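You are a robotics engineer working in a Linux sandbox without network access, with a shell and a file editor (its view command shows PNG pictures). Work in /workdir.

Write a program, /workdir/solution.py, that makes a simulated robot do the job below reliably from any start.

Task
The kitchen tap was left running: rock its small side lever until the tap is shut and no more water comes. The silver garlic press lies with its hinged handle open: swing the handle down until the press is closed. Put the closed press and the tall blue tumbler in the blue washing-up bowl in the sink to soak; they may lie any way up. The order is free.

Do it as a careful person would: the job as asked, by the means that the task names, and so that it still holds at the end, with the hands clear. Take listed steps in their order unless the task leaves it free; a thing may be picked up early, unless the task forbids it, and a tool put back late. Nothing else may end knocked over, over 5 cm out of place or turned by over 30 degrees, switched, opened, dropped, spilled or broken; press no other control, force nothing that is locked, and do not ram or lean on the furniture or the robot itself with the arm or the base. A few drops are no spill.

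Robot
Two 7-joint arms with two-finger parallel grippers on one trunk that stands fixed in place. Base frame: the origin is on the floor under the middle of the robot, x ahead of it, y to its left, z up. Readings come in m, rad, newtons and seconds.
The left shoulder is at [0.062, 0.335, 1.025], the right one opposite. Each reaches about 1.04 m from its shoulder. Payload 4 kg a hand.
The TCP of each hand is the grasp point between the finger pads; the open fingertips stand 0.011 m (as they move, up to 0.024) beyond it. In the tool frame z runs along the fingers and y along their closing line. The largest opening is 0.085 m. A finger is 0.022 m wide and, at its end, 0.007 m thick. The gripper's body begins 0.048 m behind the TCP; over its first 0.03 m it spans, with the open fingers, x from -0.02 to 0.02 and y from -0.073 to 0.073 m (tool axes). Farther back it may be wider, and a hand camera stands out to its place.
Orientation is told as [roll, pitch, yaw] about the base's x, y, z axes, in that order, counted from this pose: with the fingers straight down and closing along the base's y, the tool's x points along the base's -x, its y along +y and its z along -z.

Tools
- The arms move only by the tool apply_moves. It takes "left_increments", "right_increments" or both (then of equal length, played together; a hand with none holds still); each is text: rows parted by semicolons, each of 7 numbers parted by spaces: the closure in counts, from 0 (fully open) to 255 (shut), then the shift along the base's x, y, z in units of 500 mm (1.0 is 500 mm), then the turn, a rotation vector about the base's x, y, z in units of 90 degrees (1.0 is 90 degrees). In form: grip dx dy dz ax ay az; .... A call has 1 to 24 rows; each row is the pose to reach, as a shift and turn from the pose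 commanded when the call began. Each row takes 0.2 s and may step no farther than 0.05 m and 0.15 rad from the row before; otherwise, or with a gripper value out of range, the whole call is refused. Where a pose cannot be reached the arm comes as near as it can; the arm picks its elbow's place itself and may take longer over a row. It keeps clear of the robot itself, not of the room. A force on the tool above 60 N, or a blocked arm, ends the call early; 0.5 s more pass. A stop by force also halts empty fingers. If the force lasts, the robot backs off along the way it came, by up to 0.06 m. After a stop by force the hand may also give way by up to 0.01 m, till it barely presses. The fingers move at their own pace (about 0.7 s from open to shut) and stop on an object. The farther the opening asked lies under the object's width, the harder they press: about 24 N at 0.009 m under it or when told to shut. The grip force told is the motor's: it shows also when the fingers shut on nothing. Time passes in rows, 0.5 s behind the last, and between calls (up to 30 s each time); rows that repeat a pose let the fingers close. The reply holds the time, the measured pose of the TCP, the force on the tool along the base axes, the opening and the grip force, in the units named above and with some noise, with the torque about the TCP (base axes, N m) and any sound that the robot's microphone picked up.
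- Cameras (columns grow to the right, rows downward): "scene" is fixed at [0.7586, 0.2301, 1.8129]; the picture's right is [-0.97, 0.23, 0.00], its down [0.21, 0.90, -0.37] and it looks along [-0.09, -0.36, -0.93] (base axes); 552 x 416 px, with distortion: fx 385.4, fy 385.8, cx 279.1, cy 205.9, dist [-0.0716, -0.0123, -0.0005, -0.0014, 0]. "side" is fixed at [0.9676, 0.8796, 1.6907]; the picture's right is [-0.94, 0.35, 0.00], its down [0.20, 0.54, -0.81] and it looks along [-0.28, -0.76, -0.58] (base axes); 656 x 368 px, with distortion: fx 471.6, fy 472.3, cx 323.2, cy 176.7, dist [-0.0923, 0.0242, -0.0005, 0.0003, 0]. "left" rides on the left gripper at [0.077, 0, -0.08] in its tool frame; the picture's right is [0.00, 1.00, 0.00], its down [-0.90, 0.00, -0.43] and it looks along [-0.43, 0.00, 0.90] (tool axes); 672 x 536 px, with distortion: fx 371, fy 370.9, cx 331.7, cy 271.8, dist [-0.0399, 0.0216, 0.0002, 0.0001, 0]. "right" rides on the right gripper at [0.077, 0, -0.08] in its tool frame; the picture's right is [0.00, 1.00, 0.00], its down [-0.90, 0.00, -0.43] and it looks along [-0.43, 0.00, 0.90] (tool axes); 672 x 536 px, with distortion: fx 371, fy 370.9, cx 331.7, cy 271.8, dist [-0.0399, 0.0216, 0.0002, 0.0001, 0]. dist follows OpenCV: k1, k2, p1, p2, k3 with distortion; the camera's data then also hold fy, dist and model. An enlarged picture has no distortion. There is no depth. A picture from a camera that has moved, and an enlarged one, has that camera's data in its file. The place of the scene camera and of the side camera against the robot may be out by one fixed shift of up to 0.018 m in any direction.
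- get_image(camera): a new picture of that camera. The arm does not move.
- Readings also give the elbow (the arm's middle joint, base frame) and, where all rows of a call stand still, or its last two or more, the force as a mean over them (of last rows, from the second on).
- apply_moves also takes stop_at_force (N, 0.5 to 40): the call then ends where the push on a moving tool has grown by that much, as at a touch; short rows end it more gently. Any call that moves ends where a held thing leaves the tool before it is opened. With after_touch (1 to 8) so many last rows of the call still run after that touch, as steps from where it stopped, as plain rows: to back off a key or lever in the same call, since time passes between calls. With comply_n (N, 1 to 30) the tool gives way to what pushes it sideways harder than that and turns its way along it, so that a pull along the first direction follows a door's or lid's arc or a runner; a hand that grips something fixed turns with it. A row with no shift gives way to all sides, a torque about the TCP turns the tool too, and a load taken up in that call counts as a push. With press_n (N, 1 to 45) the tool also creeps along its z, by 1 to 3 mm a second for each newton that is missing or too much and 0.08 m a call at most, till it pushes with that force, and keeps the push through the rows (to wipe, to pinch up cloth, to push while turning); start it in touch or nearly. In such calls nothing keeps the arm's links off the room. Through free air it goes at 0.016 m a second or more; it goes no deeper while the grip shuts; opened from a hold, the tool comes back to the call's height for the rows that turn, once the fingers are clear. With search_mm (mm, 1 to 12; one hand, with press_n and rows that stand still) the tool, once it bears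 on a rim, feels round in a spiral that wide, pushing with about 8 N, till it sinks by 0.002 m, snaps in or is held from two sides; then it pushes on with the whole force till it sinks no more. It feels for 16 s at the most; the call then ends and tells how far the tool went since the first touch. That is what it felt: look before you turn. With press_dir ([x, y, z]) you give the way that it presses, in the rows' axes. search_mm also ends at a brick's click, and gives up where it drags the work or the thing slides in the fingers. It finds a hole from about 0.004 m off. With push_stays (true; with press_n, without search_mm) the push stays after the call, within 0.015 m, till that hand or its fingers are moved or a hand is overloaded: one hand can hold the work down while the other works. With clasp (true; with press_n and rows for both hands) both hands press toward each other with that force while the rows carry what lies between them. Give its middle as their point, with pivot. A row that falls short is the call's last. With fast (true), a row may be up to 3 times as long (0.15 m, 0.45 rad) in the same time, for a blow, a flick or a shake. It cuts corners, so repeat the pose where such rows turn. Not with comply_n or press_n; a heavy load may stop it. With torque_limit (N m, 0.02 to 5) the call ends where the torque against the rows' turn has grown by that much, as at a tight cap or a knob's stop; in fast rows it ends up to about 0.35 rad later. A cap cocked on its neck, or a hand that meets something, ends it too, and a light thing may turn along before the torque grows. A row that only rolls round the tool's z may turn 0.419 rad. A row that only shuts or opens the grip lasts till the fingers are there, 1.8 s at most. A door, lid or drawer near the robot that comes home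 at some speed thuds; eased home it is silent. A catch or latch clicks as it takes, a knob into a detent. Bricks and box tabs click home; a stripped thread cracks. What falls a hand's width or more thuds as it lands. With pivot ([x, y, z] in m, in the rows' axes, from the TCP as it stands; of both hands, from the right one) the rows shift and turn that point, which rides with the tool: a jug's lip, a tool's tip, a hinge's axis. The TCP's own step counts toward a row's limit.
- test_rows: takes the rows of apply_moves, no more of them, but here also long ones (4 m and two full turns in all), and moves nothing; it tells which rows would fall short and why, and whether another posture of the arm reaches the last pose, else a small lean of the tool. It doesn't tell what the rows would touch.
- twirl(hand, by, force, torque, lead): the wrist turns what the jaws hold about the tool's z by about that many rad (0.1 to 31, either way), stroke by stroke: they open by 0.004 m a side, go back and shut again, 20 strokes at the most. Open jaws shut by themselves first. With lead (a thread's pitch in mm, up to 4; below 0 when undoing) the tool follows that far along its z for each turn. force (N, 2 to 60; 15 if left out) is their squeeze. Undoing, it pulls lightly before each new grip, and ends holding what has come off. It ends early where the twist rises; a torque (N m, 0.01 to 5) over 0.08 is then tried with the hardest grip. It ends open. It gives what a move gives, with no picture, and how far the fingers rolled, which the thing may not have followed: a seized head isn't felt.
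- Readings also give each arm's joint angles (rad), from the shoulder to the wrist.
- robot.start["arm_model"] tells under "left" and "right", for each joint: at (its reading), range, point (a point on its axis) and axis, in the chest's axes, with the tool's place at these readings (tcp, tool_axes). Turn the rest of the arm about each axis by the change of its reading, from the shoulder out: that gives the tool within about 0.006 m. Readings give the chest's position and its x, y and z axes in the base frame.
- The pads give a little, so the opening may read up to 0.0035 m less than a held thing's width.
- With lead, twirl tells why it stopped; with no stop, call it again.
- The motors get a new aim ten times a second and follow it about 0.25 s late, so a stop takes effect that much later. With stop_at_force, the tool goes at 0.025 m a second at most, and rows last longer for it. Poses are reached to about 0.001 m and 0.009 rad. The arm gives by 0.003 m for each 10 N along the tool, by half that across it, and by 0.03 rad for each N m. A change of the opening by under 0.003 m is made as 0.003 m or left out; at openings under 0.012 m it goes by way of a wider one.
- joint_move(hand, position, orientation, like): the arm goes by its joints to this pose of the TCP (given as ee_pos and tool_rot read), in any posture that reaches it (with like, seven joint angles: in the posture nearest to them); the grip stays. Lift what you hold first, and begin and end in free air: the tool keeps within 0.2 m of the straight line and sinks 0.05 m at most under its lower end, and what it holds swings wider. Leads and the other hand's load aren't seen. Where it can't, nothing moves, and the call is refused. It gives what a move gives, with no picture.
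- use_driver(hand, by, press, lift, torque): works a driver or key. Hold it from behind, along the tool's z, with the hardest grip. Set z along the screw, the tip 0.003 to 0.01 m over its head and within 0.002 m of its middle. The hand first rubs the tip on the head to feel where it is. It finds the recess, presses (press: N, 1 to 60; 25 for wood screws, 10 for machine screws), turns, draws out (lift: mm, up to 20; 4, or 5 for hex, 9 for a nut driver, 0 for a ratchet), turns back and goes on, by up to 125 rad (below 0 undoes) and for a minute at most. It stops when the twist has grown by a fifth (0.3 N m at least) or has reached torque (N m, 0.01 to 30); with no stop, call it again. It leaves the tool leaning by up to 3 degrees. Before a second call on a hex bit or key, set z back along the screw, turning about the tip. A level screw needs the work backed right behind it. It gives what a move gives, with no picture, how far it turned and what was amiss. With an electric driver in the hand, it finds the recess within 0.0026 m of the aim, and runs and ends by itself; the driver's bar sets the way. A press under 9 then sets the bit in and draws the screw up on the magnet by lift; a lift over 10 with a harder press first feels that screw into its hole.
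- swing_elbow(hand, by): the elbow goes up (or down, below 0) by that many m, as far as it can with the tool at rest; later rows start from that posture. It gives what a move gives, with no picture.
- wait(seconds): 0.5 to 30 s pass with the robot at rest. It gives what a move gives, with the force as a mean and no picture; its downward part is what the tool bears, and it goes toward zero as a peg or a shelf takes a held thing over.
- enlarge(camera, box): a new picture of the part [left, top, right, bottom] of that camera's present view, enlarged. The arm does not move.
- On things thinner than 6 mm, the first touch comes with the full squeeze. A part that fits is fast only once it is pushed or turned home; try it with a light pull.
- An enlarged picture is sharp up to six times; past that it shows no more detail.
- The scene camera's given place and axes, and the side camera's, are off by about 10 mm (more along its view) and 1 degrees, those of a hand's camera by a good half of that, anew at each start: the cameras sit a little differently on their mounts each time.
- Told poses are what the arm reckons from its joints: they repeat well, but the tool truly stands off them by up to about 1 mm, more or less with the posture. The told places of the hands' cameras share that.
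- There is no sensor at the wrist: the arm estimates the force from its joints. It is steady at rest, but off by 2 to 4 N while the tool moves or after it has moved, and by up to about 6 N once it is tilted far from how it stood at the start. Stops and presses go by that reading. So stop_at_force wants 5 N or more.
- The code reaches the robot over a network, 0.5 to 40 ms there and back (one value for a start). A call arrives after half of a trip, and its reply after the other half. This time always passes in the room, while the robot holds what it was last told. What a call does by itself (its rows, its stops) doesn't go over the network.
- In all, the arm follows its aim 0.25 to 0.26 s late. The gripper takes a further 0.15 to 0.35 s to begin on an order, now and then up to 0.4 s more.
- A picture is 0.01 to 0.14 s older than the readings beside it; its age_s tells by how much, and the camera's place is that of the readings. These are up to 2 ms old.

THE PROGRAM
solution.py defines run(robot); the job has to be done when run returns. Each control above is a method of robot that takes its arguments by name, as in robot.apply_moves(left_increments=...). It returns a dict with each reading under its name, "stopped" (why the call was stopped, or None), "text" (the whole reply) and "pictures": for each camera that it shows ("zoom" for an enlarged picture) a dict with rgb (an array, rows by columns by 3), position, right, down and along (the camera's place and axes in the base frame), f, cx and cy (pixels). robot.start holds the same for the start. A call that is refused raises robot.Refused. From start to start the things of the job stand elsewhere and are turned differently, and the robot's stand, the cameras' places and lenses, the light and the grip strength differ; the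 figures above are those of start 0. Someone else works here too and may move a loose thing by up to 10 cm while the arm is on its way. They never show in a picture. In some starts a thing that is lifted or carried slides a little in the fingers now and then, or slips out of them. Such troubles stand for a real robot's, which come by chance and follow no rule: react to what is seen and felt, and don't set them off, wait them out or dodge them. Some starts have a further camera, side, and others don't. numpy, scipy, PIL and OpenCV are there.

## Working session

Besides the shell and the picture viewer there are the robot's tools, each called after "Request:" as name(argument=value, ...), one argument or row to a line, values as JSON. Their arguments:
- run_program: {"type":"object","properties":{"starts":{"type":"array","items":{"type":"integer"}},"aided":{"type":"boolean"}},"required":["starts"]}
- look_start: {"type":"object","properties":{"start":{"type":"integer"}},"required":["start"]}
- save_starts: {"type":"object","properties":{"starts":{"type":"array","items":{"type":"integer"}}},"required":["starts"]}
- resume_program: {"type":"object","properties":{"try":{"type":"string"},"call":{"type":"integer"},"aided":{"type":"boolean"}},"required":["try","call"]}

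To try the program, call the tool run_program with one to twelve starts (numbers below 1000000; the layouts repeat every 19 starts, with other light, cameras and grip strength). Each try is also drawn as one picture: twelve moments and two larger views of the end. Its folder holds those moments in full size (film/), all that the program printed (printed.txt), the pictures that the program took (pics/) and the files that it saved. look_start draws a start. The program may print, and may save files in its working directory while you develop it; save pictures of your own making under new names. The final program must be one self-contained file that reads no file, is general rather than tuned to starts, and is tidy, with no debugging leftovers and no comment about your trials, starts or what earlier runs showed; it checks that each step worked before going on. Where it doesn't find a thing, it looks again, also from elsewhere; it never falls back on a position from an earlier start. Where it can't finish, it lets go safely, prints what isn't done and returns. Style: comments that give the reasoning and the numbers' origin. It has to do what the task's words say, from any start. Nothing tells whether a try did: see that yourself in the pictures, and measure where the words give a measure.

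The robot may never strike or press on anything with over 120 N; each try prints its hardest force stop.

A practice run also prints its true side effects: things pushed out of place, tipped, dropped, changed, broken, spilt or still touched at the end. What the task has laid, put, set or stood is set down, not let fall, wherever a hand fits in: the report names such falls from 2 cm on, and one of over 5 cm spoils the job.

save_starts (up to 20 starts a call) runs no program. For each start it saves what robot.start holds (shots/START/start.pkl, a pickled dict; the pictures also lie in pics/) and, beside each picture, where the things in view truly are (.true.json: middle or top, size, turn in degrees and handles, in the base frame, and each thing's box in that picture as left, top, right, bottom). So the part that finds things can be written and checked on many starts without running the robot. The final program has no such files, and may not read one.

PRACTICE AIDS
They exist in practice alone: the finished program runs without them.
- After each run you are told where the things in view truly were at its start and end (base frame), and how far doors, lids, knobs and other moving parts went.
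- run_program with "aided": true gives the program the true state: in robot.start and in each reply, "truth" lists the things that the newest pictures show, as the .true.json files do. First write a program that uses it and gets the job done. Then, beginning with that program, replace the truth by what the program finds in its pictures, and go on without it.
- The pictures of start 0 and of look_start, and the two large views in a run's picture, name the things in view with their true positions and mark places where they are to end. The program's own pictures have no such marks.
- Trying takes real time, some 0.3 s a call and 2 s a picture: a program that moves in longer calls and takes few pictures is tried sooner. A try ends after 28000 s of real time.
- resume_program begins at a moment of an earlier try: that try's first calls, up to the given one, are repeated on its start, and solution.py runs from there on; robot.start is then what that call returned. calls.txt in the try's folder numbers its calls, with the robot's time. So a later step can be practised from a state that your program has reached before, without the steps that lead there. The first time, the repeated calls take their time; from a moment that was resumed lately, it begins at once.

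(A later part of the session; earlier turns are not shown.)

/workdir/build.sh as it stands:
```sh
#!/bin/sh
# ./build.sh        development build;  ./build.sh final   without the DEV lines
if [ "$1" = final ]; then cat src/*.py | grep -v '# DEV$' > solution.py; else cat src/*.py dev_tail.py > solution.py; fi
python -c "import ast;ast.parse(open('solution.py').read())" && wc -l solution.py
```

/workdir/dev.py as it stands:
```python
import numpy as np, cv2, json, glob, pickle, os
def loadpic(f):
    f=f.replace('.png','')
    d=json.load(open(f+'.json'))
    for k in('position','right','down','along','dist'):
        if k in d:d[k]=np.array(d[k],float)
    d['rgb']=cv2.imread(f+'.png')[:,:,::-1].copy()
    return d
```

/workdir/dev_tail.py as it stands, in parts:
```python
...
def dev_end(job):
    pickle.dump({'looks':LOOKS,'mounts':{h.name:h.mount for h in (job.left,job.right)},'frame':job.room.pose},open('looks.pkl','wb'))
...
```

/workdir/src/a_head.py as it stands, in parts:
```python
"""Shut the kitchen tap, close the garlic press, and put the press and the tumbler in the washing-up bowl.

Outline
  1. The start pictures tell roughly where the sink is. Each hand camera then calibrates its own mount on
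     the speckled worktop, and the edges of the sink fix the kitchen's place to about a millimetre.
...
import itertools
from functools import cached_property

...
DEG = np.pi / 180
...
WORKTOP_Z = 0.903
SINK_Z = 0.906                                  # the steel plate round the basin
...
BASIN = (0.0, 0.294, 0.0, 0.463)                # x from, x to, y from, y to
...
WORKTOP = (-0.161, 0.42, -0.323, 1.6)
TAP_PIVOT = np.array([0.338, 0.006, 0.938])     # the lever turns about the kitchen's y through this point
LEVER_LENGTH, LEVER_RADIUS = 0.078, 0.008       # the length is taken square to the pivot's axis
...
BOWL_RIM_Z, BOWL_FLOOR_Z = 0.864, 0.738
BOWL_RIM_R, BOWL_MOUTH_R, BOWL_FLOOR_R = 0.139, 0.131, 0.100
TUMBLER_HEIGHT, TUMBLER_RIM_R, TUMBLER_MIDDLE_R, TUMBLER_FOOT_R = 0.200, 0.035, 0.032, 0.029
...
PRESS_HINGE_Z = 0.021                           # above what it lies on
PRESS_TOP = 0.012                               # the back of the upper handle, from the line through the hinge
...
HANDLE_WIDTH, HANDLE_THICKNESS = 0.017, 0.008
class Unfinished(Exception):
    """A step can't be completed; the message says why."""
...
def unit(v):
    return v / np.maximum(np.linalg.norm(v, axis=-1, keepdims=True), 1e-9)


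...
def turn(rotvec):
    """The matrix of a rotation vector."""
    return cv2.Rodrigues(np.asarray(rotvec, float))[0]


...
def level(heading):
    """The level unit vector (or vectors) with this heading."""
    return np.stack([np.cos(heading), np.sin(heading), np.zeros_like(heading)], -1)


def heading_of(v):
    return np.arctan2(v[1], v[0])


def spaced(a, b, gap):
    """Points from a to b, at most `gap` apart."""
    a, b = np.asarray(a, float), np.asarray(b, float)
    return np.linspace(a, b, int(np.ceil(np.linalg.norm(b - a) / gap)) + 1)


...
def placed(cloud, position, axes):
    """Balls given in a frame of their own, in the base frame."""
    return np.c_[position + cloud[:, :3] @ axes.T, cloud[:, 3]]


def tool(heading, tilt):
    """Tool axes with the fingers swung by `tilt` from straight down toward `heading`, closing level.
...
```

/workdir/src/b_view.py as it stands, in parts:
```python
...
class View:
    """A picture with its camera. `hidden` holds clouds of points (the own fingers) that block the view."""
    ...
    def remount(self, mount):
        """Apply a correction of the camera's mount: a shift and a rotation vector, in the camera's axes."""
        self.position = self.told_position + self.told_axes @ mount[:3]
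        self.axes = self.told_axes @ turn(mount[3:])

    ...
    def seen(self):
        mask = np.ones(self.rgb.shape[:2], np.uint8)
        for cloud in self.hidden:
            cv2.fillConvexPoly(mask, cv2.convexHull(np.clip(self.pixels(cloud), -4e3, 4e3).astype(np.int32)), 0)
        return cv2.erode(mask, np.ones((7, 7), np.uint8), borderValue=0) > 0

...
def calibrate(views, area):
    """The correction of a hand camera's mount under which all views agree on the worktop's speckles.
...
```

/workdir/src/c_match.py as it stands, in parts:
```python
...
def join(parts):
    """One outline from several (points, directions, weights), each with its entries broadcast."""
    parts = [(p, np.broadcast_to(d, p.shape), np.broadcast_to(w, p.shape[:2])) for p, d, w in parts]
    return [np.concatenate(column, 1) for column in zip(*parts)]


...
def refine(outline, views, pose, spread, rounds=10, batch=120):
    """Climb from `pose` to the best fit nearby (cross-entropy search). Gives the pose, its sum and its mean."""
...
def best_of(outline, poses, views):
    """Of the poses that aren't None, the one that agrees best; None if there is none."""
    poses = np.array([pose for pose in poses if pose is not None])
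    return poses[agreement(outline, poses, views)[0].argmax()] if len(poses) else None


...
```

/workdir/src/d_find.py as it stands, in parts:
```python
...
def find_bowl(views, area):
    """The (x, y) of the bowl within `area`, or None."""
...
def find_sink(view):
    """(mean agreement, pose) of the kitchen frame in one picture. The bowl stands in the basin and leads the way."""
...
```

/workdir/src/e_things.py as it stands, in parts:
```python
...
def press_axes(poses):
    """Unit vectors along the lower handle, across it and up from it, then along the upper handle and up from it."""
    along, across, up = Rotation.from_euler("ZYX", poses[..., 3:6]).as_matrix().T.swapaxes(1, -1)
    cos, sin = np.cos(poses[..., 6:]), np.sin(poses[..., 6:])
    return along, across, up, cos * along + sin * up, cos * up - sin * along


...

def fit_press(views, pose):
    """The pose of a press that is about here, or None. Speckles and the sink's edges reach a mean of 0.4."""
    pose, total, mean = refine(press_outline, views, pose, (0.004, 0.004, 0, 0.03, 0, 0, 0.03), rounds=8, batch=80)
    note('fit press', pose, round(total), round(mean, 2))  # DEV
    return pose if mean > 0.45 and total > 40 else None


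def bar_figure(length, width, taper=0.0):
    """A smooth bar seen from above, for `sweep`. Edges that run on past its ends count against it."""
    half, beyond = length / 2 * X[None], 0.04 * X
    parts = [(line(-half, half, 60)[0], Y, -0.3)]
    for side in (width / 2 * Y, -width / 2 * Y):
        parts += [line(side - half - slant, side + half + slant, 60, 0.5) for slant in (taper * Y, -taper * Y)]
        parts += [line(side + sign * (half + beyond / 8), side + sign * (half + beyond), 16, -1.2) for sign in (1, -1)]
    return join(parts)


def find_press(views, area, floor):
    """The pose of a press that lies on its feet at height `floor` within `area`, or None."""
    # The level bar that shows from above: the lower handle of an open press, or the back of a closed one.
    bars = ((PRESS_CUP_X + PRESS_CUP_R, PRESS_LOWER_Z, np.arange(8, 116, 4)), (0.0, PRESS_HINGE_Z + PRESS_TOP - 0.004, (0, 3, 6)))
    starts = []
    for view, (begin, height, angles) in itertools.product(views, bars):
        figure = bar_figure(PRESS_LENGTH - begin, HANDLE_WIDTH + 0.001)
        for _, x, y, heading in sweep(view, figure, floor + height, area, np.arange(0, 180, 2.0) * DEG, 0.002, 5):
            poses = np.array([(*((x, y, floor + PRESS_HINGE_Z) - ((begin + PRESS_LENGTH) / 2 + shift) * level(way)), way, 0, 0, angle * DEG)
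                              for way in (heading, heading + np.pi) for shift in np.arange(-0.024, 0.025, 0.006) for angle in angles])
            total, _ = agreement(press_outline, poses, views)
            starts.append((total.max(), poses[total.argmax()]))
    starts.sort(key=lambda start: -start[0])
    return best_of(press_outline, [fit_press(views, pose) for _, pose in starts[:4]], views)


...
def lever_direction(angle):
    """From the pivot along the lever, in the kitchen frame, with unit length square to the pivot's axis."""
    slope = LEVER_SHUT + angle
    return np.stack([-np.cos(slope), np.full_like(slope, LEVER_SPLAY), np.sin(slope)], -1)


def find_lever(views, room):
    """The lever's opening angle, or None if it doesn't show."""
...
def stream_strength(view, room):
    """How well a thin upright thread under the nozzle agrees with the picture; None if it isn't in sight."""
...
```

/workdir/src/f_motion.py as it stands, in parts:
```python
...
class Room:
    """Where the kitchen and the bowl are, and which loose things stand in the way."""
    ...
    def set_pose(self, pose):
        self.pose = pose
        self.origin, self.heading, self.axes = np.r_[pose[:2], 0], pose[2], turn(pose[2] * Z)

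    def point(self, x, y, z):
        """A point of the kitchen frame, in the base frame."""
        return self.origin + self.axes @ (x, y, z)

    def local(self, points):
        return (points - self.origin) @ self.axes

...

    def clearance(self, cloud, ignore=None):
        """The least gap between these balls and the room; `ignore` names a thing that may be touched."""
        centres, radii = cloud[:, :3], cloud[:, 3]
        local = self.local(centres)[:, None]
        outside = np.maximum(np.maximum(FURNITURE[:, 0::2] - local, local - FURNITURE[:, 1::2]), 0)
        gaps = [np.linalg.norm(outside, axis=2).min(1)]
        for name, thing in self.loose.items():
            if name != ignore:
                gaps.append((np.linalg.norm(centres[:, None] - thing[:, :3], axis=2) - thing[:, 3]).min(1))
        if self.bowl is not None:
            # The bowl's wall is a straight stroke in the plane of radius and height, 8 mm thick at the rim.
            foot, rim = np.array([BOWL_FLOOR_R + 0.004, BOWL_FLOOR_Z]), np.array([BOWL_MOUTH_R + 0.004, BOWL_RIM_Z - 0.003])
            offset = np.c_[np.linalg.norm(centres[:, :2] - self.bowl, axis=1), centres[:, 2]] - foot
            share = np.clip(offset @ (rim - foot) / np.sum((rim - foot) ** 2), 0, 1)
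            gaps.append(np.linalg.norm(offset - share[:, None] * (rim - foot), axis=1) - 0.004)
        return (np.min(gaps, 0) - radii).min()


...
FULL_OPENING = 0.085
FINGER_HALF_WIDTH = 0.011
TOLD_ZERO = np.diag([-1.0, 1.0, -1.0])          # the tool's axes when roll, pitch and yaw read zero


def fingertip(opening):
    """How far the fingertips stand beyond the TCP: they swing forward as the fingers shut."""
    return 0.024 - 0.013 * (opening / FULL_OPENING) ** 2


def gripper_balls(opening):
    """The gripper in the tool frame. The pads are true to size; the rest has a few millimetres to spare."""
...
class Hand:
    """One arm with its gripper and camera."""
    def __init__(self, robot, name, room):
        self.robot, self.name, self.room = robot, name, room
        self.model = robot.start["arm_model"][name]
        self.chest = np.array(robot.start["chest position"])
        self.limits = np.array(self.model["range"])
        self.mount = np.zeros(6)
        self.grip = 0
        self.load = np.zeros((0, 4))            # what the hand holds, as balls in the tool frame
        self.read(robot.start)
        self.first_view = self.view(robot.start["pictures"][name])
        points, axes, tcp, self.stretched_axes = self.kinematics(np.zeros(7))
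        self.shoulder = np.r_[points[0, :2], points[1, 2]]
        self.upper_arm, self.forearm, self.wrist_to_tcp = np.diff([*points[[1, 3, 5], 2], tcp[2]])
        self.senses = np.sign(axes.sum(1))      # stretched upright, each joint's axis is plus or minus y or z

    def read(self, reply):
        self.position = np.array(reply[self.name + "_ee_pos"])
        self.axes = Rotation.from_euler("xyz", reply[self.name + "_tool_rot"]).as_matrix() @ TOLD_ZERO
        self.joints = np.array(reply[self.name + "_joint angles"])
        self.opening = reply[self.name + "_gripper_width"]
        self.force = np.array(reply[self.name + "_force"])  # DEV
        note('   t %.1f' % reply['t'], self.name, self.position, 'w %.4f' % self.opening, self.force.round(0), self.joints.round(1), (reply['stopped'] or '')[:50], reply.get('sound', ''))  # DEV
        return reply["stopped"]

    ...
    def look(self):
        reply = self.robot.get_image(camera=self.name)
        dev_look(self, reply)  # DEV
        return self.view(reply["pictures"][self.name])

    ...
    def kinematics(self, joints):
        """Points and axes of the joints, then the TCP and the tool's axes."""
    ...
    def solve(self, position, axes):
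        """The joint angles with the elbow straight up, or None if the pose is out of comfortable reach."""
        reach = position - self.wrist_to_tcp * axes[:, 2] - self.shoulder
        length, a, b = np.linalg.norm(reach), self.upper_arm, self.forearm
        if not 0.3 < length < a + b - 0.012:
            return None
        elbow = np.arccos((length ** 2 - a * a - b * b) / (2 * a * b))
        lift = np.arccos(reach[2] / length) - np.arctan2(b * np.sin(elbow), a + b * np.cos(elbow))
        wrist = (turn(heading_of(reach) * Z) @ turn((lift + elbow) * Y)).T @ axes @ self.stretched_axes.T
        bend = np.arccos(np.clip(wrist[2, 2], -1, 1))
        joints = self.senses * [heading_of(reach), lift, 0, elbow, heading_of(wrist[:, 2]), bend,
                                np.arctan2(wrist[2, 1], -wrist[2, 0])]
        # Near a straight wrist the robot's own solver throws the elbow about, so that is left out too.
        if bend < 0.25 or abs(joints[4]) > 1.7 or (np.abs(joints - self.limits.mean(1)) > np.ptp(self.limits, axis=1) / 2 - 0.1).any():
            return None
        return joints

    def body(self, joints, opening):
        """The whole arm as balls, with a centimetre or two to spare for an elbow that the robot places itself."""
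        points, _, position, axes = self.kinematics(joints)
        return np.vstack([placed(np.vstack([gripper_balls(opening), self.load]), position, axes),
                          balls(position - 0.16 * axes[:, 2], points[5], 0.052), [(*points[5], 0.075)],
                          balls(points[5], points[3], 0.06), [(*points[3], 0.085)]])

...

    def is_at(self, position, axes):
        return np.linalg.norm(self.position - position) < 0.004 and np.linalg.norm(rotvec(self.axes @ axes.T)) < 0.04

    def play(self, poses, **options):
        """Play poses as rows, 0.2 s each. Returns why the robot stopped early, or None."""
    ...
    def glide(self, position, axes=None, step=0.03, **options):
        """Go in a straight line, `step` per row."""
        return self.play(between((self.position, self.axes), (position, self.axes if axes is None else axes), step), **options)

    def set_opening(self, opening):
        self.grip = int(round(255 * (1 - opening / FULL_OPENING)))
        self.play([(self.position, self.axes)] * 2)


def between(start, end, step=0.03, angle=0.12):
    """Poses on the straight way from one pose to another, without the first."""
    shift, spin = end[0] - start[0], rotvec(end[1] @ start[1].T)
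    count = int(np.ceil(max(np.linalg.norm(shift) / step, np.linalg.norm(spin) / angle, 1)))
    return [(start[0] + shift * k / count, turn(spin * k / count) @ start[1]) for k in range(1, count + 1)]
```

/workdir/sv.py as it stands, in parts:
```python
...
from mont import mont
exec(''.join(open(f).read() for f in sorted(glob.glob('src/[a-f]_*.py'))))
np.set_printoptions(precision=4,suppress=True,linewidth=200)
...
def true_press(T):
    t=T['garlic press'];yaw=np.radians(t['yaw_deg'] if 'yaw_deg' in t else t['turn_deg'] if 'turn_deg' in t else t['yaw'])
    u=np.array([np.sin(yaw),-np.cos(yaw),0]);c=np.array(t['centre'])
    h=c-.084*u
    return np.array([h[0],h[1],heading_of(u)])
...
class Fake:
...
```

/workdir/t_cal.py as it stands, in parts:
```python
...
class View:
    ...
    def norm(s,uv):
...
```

```bash
cd /workdir && python - <<'EOF'
s=open('src/e_things.py').read()
a=s.index('def fit_press');b=s.index('def bar_figure')
s=s[:a]+'''def fit_press(views, pose):
    """The pose of a press that is about here, or None. Speckles and the sink's edges reach a mean of 0.4."""
    # A bar that is shifted along itself still fits fairly well, so that direction is scanned farther.
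    for reach in (0.0, 0.06):
        poses = pose + np.r_[level(pose[3]), 0, 0, 0, 0] * np.arange(-reach, reach + 0.001, 0.003)[:, None]
        pose, total, mean = refine(press_outline, views, best_of(press_outline, poses, views),
                                   (0.003, 0.003, 0, 0.02, 0, 0, 0.02), rounds=6, batch=70)
    note('fit press', pose, round(total), round(mean, 2)) if len(views) == 1 else 0  # DEV
    return pose if mean > 0.47 and total > 35 * len(views) else None


'''+s[b:]
s=s.replace("for _, pose in starts[:4]], views)","for _, pose in starts[:3]], views)")
open('src/e_things.py','w').write(s)

s=open('src/f_motion.py').read()
s=s.replace("abs(joints[4]) > 1.7","abs(joints[4]) > 2.0")
a=s.index('    def body(self');b=s.index('    def is_at(')
s=s[:a]+'''    def body(self, joints, opening, load):
        """The whole arm as balls, with a centimetre or two to spare for an elbow that the robot places itself."""
        points, _, position, axes = self.kinematics(joints)
        return np.vstack([placed(np.vstack([gripper_balls(opening), load]), position, axes),
                          balls(position - 0.16 * axes[:, 2], points[5], 0.052), [(*points[5], 0.075)],
                          balls(points[5], points[3], 0.06), [(*points[3], 0.085)]])

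    def gap(self, way, opening, load, ignore=()):
        """The least gap to the room while the joints go from each of these sets of angles to the next.

        The first set is where the arm stands anyway, and is not held against the way.
        """
        least = 1.0
        for a, b in zip(way, way[1:]):
            for joints in spaced(a, b, 0.06)[1:]:
                least = min(least, self.room.clearance(self.body(joints, opening, load), ignore))
                if least <= 0:
                    return least
        return least

    def clearance(self, poses, opening, load=NOTHING, ignore=()):
        """The same for poses that lie close together; -1 if one is out of reach or needs another posture."""
        way = [self.solve(*pose) for pose in poses]
        if any(joints is None for joints in way) or np.abs(np.diff(way, axis=0)).max() > 1.2:
            return -1.0
        return self.gap(way, opening, load, ignore)

    def route(self, position, axes):
        """Poses to go by to this one, straight or over raised places; None if there is no clear way."""
        def raised(place, lean):
            tries = ((place + up * Z - back * unit((place - self.shoulder) * [1, 1, 0]), lean)
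                     for up, back in ((0.12, 0.0), (0.12, 0.06), (0.07, 0.12), (0.12, 0.2)))
            return next((pose for pose in tries if self.solve(*pose) is not None), (place, lean))

        goal, rest = (position, axes), self.rest_pose()
        first, last = raised(self.position, self.axes), raised(*goal)
        for poses in ([goal], [first, goal], [last, goal], [first, last, goal], [rest, goal], [first, rest, last, goal]):
            way = [self.solve(*pose) for pose in poses]
            if all(joints is not None for joints in way) and self.gap([self.joints] + way, self.opening, self.load) > 0.004:
                return poses
        return None

    def rest_pose(self):
        """High in front of the own shoulder: clear of the worktop, the fridge and the other arm's work."""
        return np.array([0.43, 0.42 if self.name == "left" else -0.33, 1.24]), tool(0.0, 20 * DEG)

    # -- Moving --------------------------------------------------------------------------------------------
    def follow(self, poses):
        """Go by the joints from pose to pose, which keeps the elbow up. Returns why it stopped early, or None."""
        for position, axes in poses:
            orientation = Rotation.from_matrix(axes @ TOLD_ZERO).as_euler("xyz")
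            try:
                stopped = self.read(self.robot.joint_move(hand=self.name, position=position.tolist(), orientation=orientation.tolist(),
                                                          like=self.solve(position, axes).tolist()))
            except self.robot.Refused as refusal:
                stopped = f"refused: {refusal}"
                note(stopped)  # DEV
            if stopped:
                return stopped
        return None

    def travel(self, position, axes):
        """Go through free air to this pose. Tells whether the hand is there."""
        if not self.is_at(position, axes):
            self.follow(self.route(position, axes) or [])
        note('TRAVEL FAILED', position) if not self.is_at(position, axes) else 0  # DEV
        return self.is_at(position, axes)

'''+s[b:]
s=s.replace('''    def clearance(self, cloud, ignore=None):
        """The least gap between these balls and the room; `ignore` names a thing that may be touched."""''','''    def clearance(self, cloud, ignore=()):
        """The least gap between these balls and the room; `ignore` names loose things that may be touched."""''')
s=s.replace("if name != ignore:","if name not in ignore:")
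s=s.replace("self.load = np.zeros((0, 4))            #","self.load = NOTHING                     #")
s=s.replace("FINGER_HALF_WIDTH = 0.011\n","FINGER_HALF_WIDTH = 0.011\nNOTHING = np.zeros((0, 4))\n")
s=s.replace("""        note('   t %.1f' % reply['t'], self.name, self.position, 'w %.4f' % self.opening, self.force.round(0), self.joints.round(1), (reply['stopped'] or '')[:50], reply.get('sound', ''))  # DEV""",
"""        note('   t %.1f' % reply['t'], self.name, self.position, 'w %.4f' % self.opening, self.force.round(0), self.joints.round(1), 'STOP ' + reply['stopped'][:90] if reply['stopped'] else '', *[l for l in reply.get('text', '').split('\\n') if 'sound' in l.lower() or 'heard' in l.lower()])  # DEV""")
open('src/f_motion.py','w').write(s)
EOF
cat > src/g_job.py <<'EOF'
# ---------------------------------------------------------------------------------------------------------
# The two loose things
# ---------------------------------------------------------------------------------------------------------
# Places to look from: the TCP in the kitchen frame, then the tool's heading and tilt in degrees. They are
# above the tumbler and the open press. Within a list they differ in direction, which the calibration needs.
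RIGHT_STATIONS = [(-0.13, -0.12, 1.20, 0, 25), (-0.13, -0.04, 1.17, -45, 48), (0.06, -0.02, 1.22, 12, 42),
                  (-0.20, -0.16, 1.20, 25, 48), (-0.10, 0.02, 1.20, 10, 20)]
LEFT_STATIONS = [(-0.17, 0.50, 1.26, 0, 25), (-0.13, 0.33, 1.25, 35, 40), (-0.13, 0.55, 1.25, -45, 45),
                 (-0.16, 0.25, 1.26, -25, 35), (-0.16, 0.68, 1.26, 10, 30)]
TAP_STATIONS = [(0.15, -0.01, 1.11, 5, 46), (0.13, 0.02, 1.09, 10, 52), (0.10, -0.02, 1.17, 12, 44)]
BOWL_STATIONS = {"right": [(0.08, 0.12, 1.05, 20, 38), (0.04, 0.05, 1.12, 35, 42)],
                 "left": [(0.07, 0.20, 1.06, -20, 40), (0.04, 0.28, 1.14, -35, 44)]}

# `goal` gives the tool's pose for a pose of the thing; the hand comes in against the direction `back`
# and looks at each of the distances `stages`.
Approach = namedtuple("Approach", "goal back stages")


class Thing:
    """What the press and the tumbler share: a hand to handle it, and a pose that is kept as last seen."""

    def __init__(self, hand):
        self.hand, self.room, self.pose = hand, hand.room, None

    def note(self, pose):
        self.pose = pose
        self.room.loose[self.name] = self.balls(pose)

    def is_in_bowl(self):
        if self.pose is None:
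            return False
        middle = self.middle(self.pose)
        return middle[2] < BOWL_RIM_Z and np.linalg.norm(middle[:2] - self.room.bowl) < BOWL_FLOOR_R


class Press(Thing):
    name, stations, worktop = "garlic press", RIGHT_STATIONS, (WORKTOP[0], 0.12, WORKTOP[2], 0.25)
    width, opening = HANDLE_WIDTH, 0.045
    leans = (0,)                                # it is set down level, on its feet
    bowl_floor = BOWL_FLOOR_Z
    fit, find, balls = map(staticmethod, (fit_press, find_press, press_balls))

    def axis(self, pose):
        return press_axes(pose)[0]

    def middle(self, pose):
        return pose[:3] + 0.084 * self.axis(pose)

    def is_closed(self):
        return self.pose[6] < 4 * DEG           # the fit is good to about 2 degrees

    def approaches(self):
        """From above, astride both handles at the centre of mass. The bowl is in reach only with a tilted tool."""
        def goal(pose, way, tilt):
            lowest = fingertip(self.width) * np.cos(tilt) + FINGER_HALF_WIDTH * np.sin(tilt)
            # The fingertips stay 4 mm above what the press lies on.
            return pose[:3] + 0.075 * level(pose[3]) + (0.004 - PRESS_HINGE_Z + lowest) * Z, tool(pose[3] + way, tilt)

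        ways = sorted((0, np.pi), key=lambda way: -np.cos(self.pose[3] + way - self.room.heading))
        for tilt, way in itertools.product(np.array([25, 32, 18, 10]) * DEG, ways):
            yield Approach(partial(goal, way=way, tilt=tilt), Z, (0.11, 0.04))


class Tumbler(Thing):
    name, stations, worktop = "tumbler", LEFT_STATIONS, (WORKTOP[0], 0.02, -0.05, 0.85)
    width, opening = 2 * TUMBLER_MIDDLE_R, FULL_OPENING
    leans = (27, 33, 20, 0, -20, -27)           # it is round, so the tool may lean sideways when laying it down
    bowl_floor = BOWL_FLOOR_Z + 0.025           # it floats, or rests on the press
    fit, find, balls, axis = map(staticmethod, (fit_tumbler, find_tumbler, tumbler_balls, tumbler_axis))

    def middle(self, pose):
        return pose[:3]

    def approaches(self):
        """By its middle and square to its axis, so that it can be laid down: upright, it tips over in the water."""
        def goal(pose, heading, tilt):
            return pose[:3], tool(heading, tilt)

        for heading in self.room.heading + np.array([-67, -75, -60, -52, -83, -45, -37, -90, -30]) * DEG:
            yield Approach(partial(goal, heading=heading, tilt=82 * DEG), -tool(heading, 82 * DEG)[:, 2], (0.12, 0.06))


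# ---------------------------------------------------------------------------------------------------------
# The job
# ---------------------------------------------------------------------------------------------------------
TOUCH = 7                                       # the arm's force reading wanders by up to 4 N while it moves
ATTEMPTS = 6


class Job:
    def __init__(self, robot):
        self.robot = robot
        self.room = Room(np.zeros(3))
        self.left, self.right = Hand(robot, "left", self.room), Hand(robot, "right", self.room)
        self.press, self.tumbler = Press(self.right), Tumbler(self.left)

    # -- Looking -------------------------------------------------------------------------------------------
    def look_round(self, hand, stations):
        """A view from each of these stations that the hand can reach."""
        for x, y, z, heading, tilt in stations:
            if hand.travel(self.room.point(x, y, z), tool(self.room.heading + heading * DEG, tilt * DEG)):
                yield hand.look()

    def locate_kitchen(self):
        """The kitchen frame to a few centimetres, which is enough to move about above everything."""
        fixed = [name for name in ("scene", "side") if name in self.robot.start["pictures"]]
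        fits = [find_sink(View(self.robot.start["pictures"][name])) for name in fixed]
        for hand in (self.right, self.left, None):
            mean, pose = max(fits, key=lambda fit: fit[0])
            if mean > 0.64:                     # a frame that has slipped by the plate's width reaches 0.63
                self.room.set_pose(pose)
                return
            if hand is None:
                raise Unfinished("the sink was not found")
            hand.glide(hand.position + 0.05 * Z, turn(-25 * DEG * Y) @ hand.axes)
            fits = [find_sink(View(self.robot.get_image(camera=name)["pictures"][name])) for name in fixed]
            fits.append(find_sink(hand.look()))

    def calibrate_hand(self, hand, stations, area):
        """Find the mount of this hand's camera. Returns the views that were taken for it."""
        views = []
        for view in self.look_round(hand, stations):
            views.append(view)
            mount = calibrate([hand.first_view] + views, self.room.area(area)) if len(views) >= 3 else None
            if mount is not None:
                hand.mount = mount
                for taken in views:
                    taken.remount(mount)
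                return views
        raise Unfinished(f"the {hand.name} hand's camera could not be calibrated")

    def survey(self):
        self.locate_kitchen()
        views = self.calibrate_hand(self.right, RIGHT_STATIONS, (WORKTOP[0], 0.15, WORKTOP[2], 0.3))
        starts = [pose for _, pose in map(find_sink, views) if pose is not None] + [self.room.pose]
        pose, _, mean = max((refine(sink_outline, views, start, (0.004, 0.004, 0.008)) for start in starts), key=lambda fit: fit[1])
        note('frame', self.room.pose, pose, round(mean, 2))  # DEV
        if mean < 0.6:
            raise Unfinished("the sink's edges were not found from close by")
        self.room.set_pose(pose)
        self.see_bowl(views)
        return views

    def see_bowl(self, views):
        """Note where the bowl is, if these views show it."""
        bowl = find_bowl(views, self.room.area((BASIN[1] / 2 - 0.03, BASIN[1] / 2 + 0.03, 0.11, BASIN[3] - 0.11)))
        note('bowl', bowl)  # DEV
        if bowl is not None:
            self.room.bowl = bowl
        return bowl is not None

    def search(self, thing, views=(), bowl_first=False):
        """Look from one station after the other, until two views in a row show the thing."""
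        hand = thing.hand
        stations = [thing.stations, BOWL_STATIONS[hand.name]][::-1 if bowl_first else 1]
        views, more = list(views), self.look_round(hand, sum(stations, []) + stations[0][:2])
        while True:
            if len(views) > 1:
                self.see_bowl(views)
                (x, y), reach = self.room.bowl, 0.05
                places = [(self.room.area(thing.worktop), WORKTOP_Z), ((x - reach, x + reach, y - reach, y + reach), thing.bowl_floor)]
                for area, floor in places[::-1 if bowl_first else 1]:
                    pose = thing.find(views, area, floor)
                    if pose is not None:
                        note('FOUND', thing.name, pose)  # DEV
                        return thing.note(pose)
            view = next(more, None)
            if view is None:
                raise Unfinished(f"the {thing.name} was not found")
            views = views[-1:] + [view]

    def home_in(self, thing, approach):
        """Come in by stages and follow the thing by what the camera shows at each.

        Tells whether the hand now stands at the last stage, with the thing where it was just seen.
        """
        hand = thing.hand
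        position, axes = approach.goal(thing.pose)
        if not hand.travel(position + approach.stages[0] * approach.back, axes):
            return False
        for stage in approach.stages:
            for _ in range(3):
                aim = position + stage * approach.back, axes
                if not hand.is_at(*aim) and hand.glide(*aim, stop_at_force=TOUCH + 3):
                    return False
                pose = thing.fit([hand.look()], thing.pose)
                if pose is None:
                    return False
                thing.note(pose)
                position, axes = approach.goal(pose)
                if hand.is_at(position + stage * approach.back, axes):
                    break
            else:
                return False
        return True

    # -- The tap -------------------------------------------------------------------------------------------
    def shut_tap(self):
        """Press the lever down with the shut fingertips. A grip would drag it up again as the arm gives way."""
        hand, room = self.right, self.room
        axes = tool(room.heading + 5 * DEG, 48 * DEG)           # passes between the tap's column and the soap

        def on_lever(angle):
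            # The fingertips' far edge rests on the rod, three quarters of the way out.
            along = lever_direction(angle)
            contact = TAP_PIVOT + 0.06 * along + LEVER_RADIUS * np.array([along[2], 0, -along[0]])
            return room.point(*contact) + axes @ (FINGER_HALF_WIDTH, 0, -fingertip(0.0)), axes

        hand.set_opening(0.0)
        for view in self.look_round(hand, TAP_STATIONS[:1] + TAP_STATIONS * 2):
            angle, stream = find_lever([view], room), stream_strength(view, room)
            note('stream', stream)  # DEV
            if angle is None or stream is None:
                continue
            if angle < 4 * DEG and stream < 0.35:               # running water gives 0.6 or more
                return
            # From 10 degrees short of the lever to 12 past its stop, where the force ends the stroke.
            stroke = [on_lever(a) for a in np.arange(angle + 10 * DEG, -12 * DEG, -2 * DEG)]
            start, station = stroke[0][0], (hand.position, hand.axes)
            if not (hand.glide(start - 0.04 * axes[:, 2], axes) or hand.glide(start, stop_at_force=10)):
                hand.play(stroke[1:], stop_at_force=10)
                hand.glide(start, step=0.015)
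            hand.glide(start - 0.04 * axes[:, 2], step=0.02)
            hand.glide(*station)
        raise Unfinished("the water does not stop")

    # -- Closing the press ---------------------------------------------------------------------------------
    def close_press(self):
        """Swing the handle down with the shut fingertips, then look how far that has come."""
        hand, press = self.right, self.press

        def on_handle(pose, angle, way, tilt):
            """The tool's pose with the edge of the fingertips on the handle's back."""
            along, _, _, upper, back = press_axes(np.r_[pose[:6], angle])
            axes = tool(pose[3] + way, tilt)
            # A steep handle is pushed near its end, or the end would meet the gripper's body.
            contact = pose[:3] + np.interp(angle, (65 * DEG, 85 * DEG), (0.125, 0.16)) * upper + PRESS_TOP * back
            return contact - axes @ (FINGER_HALF_WIDTH * np.sign(axes[:, 0] @ along), 0, fingertip(0.0)), axes

        def stroke(pose, option):
            # From 12 degrees short of the handle to 3 past shut, where the force ends the stroke.
            return [on_handle(pose, angle, *option) for angle in np.linspace(pose[6] + 12 * DEG, -3 * DEG, 24)]

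        options = [(way, tilt * DEG * np.cos(way)) for tilt in (0, 15, 30, -10) for way in (0, np.pi)]
        gaps = [min(hand.clearance(stroke(press.pose, option)[::-4], 0.0, ignore=[press.name]), 0.02) for option in options]
        note('close gaps', np.array(gaps))  # DEV
        if max(gaps) <= 0:
            raise Unfinished("there is no room to reach the press's handle")
        option, pose = options[np.argmax(gaps)], None
        hand.set_opening(0.0)
        if self.home_in(press, Approach(lambda pose: stroke(pose, option)[0], Z, (0.07, 0.0))):
            hand.play(stroke(press.pose, option), stop_at_force=TOUCH + 2)
            hand.glide(hand.position + 0.02 * Z, step=0.01)
            hand.set_opening(press.opening)
            hand.glide(hand.position + 0.11 * Z)
            pose = fit_press([hand.look()], np.r_[press.pose[:6], 0])
        if pose is None:
            self.withdraw(hand, Z)
            self.search(press)
        else:
            press.note(pose)

    # -- Bringing a thing to the bowl ----------------------------------------------------------------------
    def withdraw(self, hand, back):
        """Draw the hand back the way it came in, then up above everything that stands on the worktop."""
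        hand.glide(hand.position + 0.07 * back, step=0.015)
        if hand.position[2] < SINK_Z + 0.06:
            hand.glide(np.r_[hand.position[:2], SINK_Z + 0.06])

    def bowl_poses(self, thing, grip, load):
        """Poses of the tool that lay the thing level in the middle of the bowl, those easiest to reach first."""
        along, middle = thing.axis(thing.pose) @ grip[1], (thing.middle(thing.pose) - grip[0]) @ grip[1]
        tilt = np.arctan(along[2] / along[0])
        floor = thing.bowl_floor
        outward = heading_of(self.room.bowl - thing.hand.shoulder[:2])
        options = [turn(lean * DEG * level(heading)) @ tool(heading, tilt)
                   for heading in outward + np.arange(0, 360, 15) * DEG for lean in thing.leans]
        options.sort(key=lambda axes: np.linalg.norm(axes[:, 2] - tool(outward, 28 * DEG)[:, 2]))
        for axes in options[:24]:
            cloud = placed(load, np.zeros(3), axes)
            yield np.r_[self.room.bowl - (axes @ middle)[:2], floor - (cloud[:, 2] - cloud[:, 3]).min()], axes

    def plan_carry(self, thing, grip):
        """The load in the tool frame, a clear way from this grip to above the bowl, and the pose in the bowl."""
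        hand, cloud = thing.hand, thing.balls(thing.pose)
        load = np.c_[(cloud[:, :3] - grip[0]) @ grip[1], cloud[:, 3]]
        ignore = [other.name for other in (self.press, self.tumbler) if other is thing or other.is_in_bowl()]
        targets = [(position, axes) for position, axes in self.bowl_poses(thing, grip, load)
                   if hand.clearance([(position + up * Z, axes) for up in (0.14, 0.07, 0.01)], thing.opening, load, ignore) > 0.005]
        # Carried low, a thing that slips has not far to fall; higher only where something is in the way.
        for lift, (position, axes) in itertools.product((0.018, 0.05, 0.14, 0.23), targets[:4]):
            z = grip[0][2] + SINK_Z + lift - (cloud[:, 2] - cloud[:, 3]).min()
            first, over, last = np.r_[grip[0][:2], z], np.r_[position[:2], z], (position + 0.14 * Z, axes)
            front = self.room.point(-0.08, np.clip(self.room.local(first)[1], *(self.room.local(over)[1] + [-0.15, 0.15])), z)
            # It keeps its way up until it is over the bowl, and only swings round meanwhile.
            spin = np.arctan2(*(np.cross(grip[1][:, 1], axes[:, 1])[2], grip[1][:2, 1] @ axes[:2, 1]))
            swung = [turn(angle * Z) @ grip[1] for angle in (spin, spin - np.sign(spin) * 2 * np.pi, 0, 20 * DEG, 40 * DEG)]
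            for lean in swung:
                for stops in ([], [(front, lean)], [(front, grip[1])]):
                    stops = [(first, grip[1])] + stops + [(over, lean), last]
                    way = stops[:1] + [pose for a, b in zip(stops, stops[1:]) for pose in between(a, b, 0.12, 0.5)]
                    if hand.clearance(way, thing.width, load, ignore) > 0.007:
                        return load, way, (position, axes)
        return None

    def bring(self, thing):
        """One attempt to take the thing and lay it in the bowl. It ends with the thing's pose seen anew."""
        hand = thing.hand
        for approach in thing.approaches():
            position, axes = approach.goal(thing.pose)
            way_in = [(position + stage * approach.back, axes) for stage in (*approach.stages, 0.004)]
            if hand.clearance(way_in, thing.opening, ignore=[thing.name]) > 0.003 and self.plan_carry(thing, (position, axes)):
                break
        else:
            raise Unfinished(f"there is no clear way to take the {thing.name} to the bowl")

        hand.set_opening(thing.opening)
        laid, back = False, approach.back
        plan = self.home_in(thing, approach) and self.plan_carry(thing, approach.goal(thing.pose))
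        if plan and not hand.glide(*approach.goal(thing.pose), stop_at_force=TOUCH):
            hand.set_opening(0.0)
            if abs(hand.opening - thing.width) < 0.005:
                hand.load = plan[0]
                laid = self.carry(hand, *plan[1:])
        hand.set_opening(thing.opening)
        hand.load = NOTHING
        self.room.loose.pop(thing.name)
        self.withdraw(hand, -hand.axes[:, 2] if laid else back)
        self.search(thing, [hand.look()], bowl_first=laid)

    def carry(self, hand, way, target):
        """Carry what the hand holds into the bowl and down until it touches. Tells whether it got there."""
        if hand.glide(*way[0], step=0.008) or hand.follow(way[1:]):
            return False
        before = self.room.bowl
        self.see_bowl([hand.look()])
        position = target[0] + np.r_[self.room.bowl - before, 0]
        if hand.glide(np.r_[position[:2], hand.position[2]]):
            return False
        hand.glide(position - 0.015 * Z, step=0.01, stop_at_force=TOUCH)
        note('set down', hand.position - position)  # DEV
        return True

    def put_in_bowl(self, thing):
        for _ in range(ATTEMPTS):
            if thing is self.press and not thing.is_closed():
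                self.close_press()
            elif thing.is_in_bowl():
                return
            else:
                self.bring(thing)
        raise Unfinished(f"the {thing.name} could not be brought into the bowl")


def run(robot):
    job = Job(robot)
    try:
        views = job.survey()
        job.shut_tap()
        job.search(job.press, views)
        job.right.travel(*job.right.rest_pose())
        job.search(job.tumbler, job.calibrate_hand(job.left, LEFT_STATIONS, (WORKTOP[0], 0.0, -0.1, 0.9)))
        job.left.travel(*job.left.rest_pose())
        job.put_in_bowl(job.press)
        job.right.travel(*job.right.rest_pose())
        job.put_in_bowl(job.tumbler)
        job.left.travel(*job.left.rest_pose())
    except Unfinished as reason:
        print("Not done:", reason)
    dev_end(job)  # DEV
EOF
sed -i 's/^from functools import cached_property/from collections import namedtuple\nfrom functools import cached_property, partial/' src/a_head.py
sed -i "s/glob.glob('src\/\[a-f\]_\*.py')/glob.glob('src\/[a-g]_*.py')/" sv.py
cat > t7.py <<'EOF'
from sv import *
for i in map(int,sys.argv[1:]):
    T={}
    for f in glob.glob(f'shots/{i}/pics/*.true.json'):
        for t in json.load(open(f))['things']: T[t['name']]=t
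    job=Job(Fake(i));b=np.array(T['washing-up bowl']['centre'][:2]);job.room.set_pose(np.array([.637,b[1]-.163,0]));job.room.bowl=b
    p=true_press(T);job.press.note(np.array([p[0],p[1],.924,p[2],0,0,0]));job.tumbler.note(np.r_[T['tall tumbler']['centre'],0,0])
    o=[]
    for th in (job.press,job.tumbler):
        t=time.time();hand=th.hand
        for k,ap in enumerate(th.approaches()):
            pos,ax=ap.goal(th.pose);way=[(pos+s*ap.back,ax) for s in (*ap.stages,.004)]
            if hand.clearance(way,th.opening,ignore=[th.name])>.003:
                plan=job.plan_carry(th,(pos,ax))
                if plan:
                    z=plan[2][1][:,2]
                    o.append('%s opt %d lift %.3f n %d tgt hd %.0f tilt %.0f q %s %.1fs'%(th.name[:3],k,plan[1][0][0][2]-pos[2],len(plan[1]),heading_of(z)/DEG,np.arccos(-z[2])/DEG,hand.solve(*plan[2])[3:].round(1),time.time()-t));break
        else: o.append(th.name+' FAIL %.1f'%(time.time()-t))
        if th is job.press: th.note(np.r_[b-.084*level(.4)[:2],.759,.4,0,0,0])
    print(i,' | '.join(o))
EOF
./build.sh; python t7.py $(seq 0 18)
```

```text
1255 solution.py
0 gar opt 1 lift 0.021 n 8 tgt hd 29 tilt 25 q [ 0.7 -0.   0.7  0. ] 0.1s | tum opt 0 lift 0.021 n 8 tgt hd -18 tilt 28 q [1.1 0.  0.5 1.8] 0.1s
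1 gar opt 0 lift 0.021 n 5 tgt hd 15 tilt 25 q [ 1.2 -0.   0.5  0. ] 0.1s | tumbler FAIL 0.1
2 gar opt 1 lift 0.021 n 11 tgt hd 22 tilt 25 q [ 0.9  0.   0.6 -0. ] 0.1s | tum opt 0 lift 0.021 n 10 tgt hd -25 tilt 28 q [0.9 0.  0.6 1.8] 0.2s
3 gar opt 0 lift 0.021 n 6 tgt hd 25 tilt 25 q [ 0.9  0.   0.6 -0. ] 0.1s | tum opt 3 lift 0.143 n 10 tgt hd -21 tilt 28 q [1.  0.  0.6 1.8] 0.2s
4 gar opt 0 lift 0.021 n 6 tgt hd 29 tilt 25 q [ 0.7 -0.   0.7  0. ] 0.0s | tum opt 0 lift 0.021 n 8 tgt hd -18 tilt 28 q [1.1 0.  0.5 1.8] 0.1s
5 garlic press FAIL 0.1 | tum opt 0 lift 0.021 n 8 tgt hd -18 tilt 28 q [1.1 0.  0.5 1.8] 0.1s
6 gar opt 0 lift 0.021 n 9 tgt hd 22 tilt 25 q [ 0.9  0.   0.6 -0. ] 0.1s | tum opt 0 lift 0.021 n 11 tgt hd -25 tilt 28 q [0.9 0.  0.6 1.8] 0.2s
7 gar opt 0 lift 0.021 n 6 tgt hd 22 tilt 25 q [ 0.9 -0.   0.6  0. ] 0.1s | tum opt 2 lift 0.021 n 10 tgt hd -25 tilt 28 q [0.9 0.  0.6 1.8] 0.1s
8 gar opt 0 lift 0.021 n 6 tgt hd 29 tilt 25 q [ 0.7 -0.   0.7  0. ] 0.0s | tum opt 0 lift 0.021 n 7 tgt hd -18 tilt 28 q [1.1 0.  0.5 1.8] 0.1s
9 gar opt 1 lift 0.021 n 6 tgt hd 29 tilt 25 q [ 0.7 -0.   0.7 -0. ] 0.1s | tum opt 3 lift 0.053 n 10 tgt hd -18 tilt 28 q [1.1 0.  0.5 1.8] 0.2s
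10 gar opt 0 lift 0.021 n 5 tgt hd 29 tilt 25 q [0.7 0.  0.7 0. ] 0.0s | tum opt 0 lift 0.021 n 10 tgt hd -18 tilt 28 q [1.1 0.  0.5 1.8] 0.2s
11 gar opt 1 lift 0.021 n 7 tgt hd 29 tilt 25 q [ 0.7 -0.   0.7  0. ] 0.0s | tum opt 2 lift 0.021 n 10 tgt hd -18 tilt 28 q [1.1 0.  0.5 1.8] 0.1s
12 garlic press FAIL 0.1 | tum opt 0 lift 0.021 n 8 tgt hd -21 tilt 28 q [1.  0.  0.6 1.8] 0.1s
13 gar opt 0 lift 0.021 n 9 tgt hd 29 tilt 25 q [ 0.7  0.   0.7 -0. ] 0.1s | tum opt 2 lift 0.021 n 9 tgt hd -18 tilt 28 q [1.1 0.  0.5 1.8] 0.2s
14 gar opt 0 lift 0.021 n 6 tgt hd 29 tilt 25 q [ 0.7  0.   0.7 -0. ] 0.0s | tum opt 2 lift 0.021 n 9 tgt hd -18 tilt 28 q [1.1 0.  0.5 1.8] 0.1s
15 gar opt 0 lift 0.021 n 6 tgt hd 22 tilt 25 q [ 0.9  0.   0.6 -0. ] 0.1s | tum opt 0 lift 0.021 n 11 tgt hd -25 tilt 28 q [0.9 0.  0.6 1.8] 0.2s
16 gar opt 0 lift 0.021 n 5 tgt hd 29 tilt 25 q [ 0.7  0.   0.7 -0. ] 0.0s | tum opt 0 lift 0.021 n 10 tgt hd -18 tilt 28 q [1.1 0.  0.5 1.8] 0.2s
17 gar opt 1 lift 0.021 n 7 tgt hd 29 tilt 25 q [ 0.7 -0.   0.7  0. ] 0.0s | tum opt 0 lift 0.021 n 10 tgt hd -18 tilt 28 q [1.1 0.  0.5 1.8] 0.2s
18 gar opt 0 lift 0.021 n 9 tgt hd 22 tilt 25 q [ 1.  -0.   0.6 -0. ] 0.1s | tum opt 0 lift 0.021 n 8 tgt hd -25 tilt 28 q [0.9 0.  0.6 1.8] 0.1s
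```

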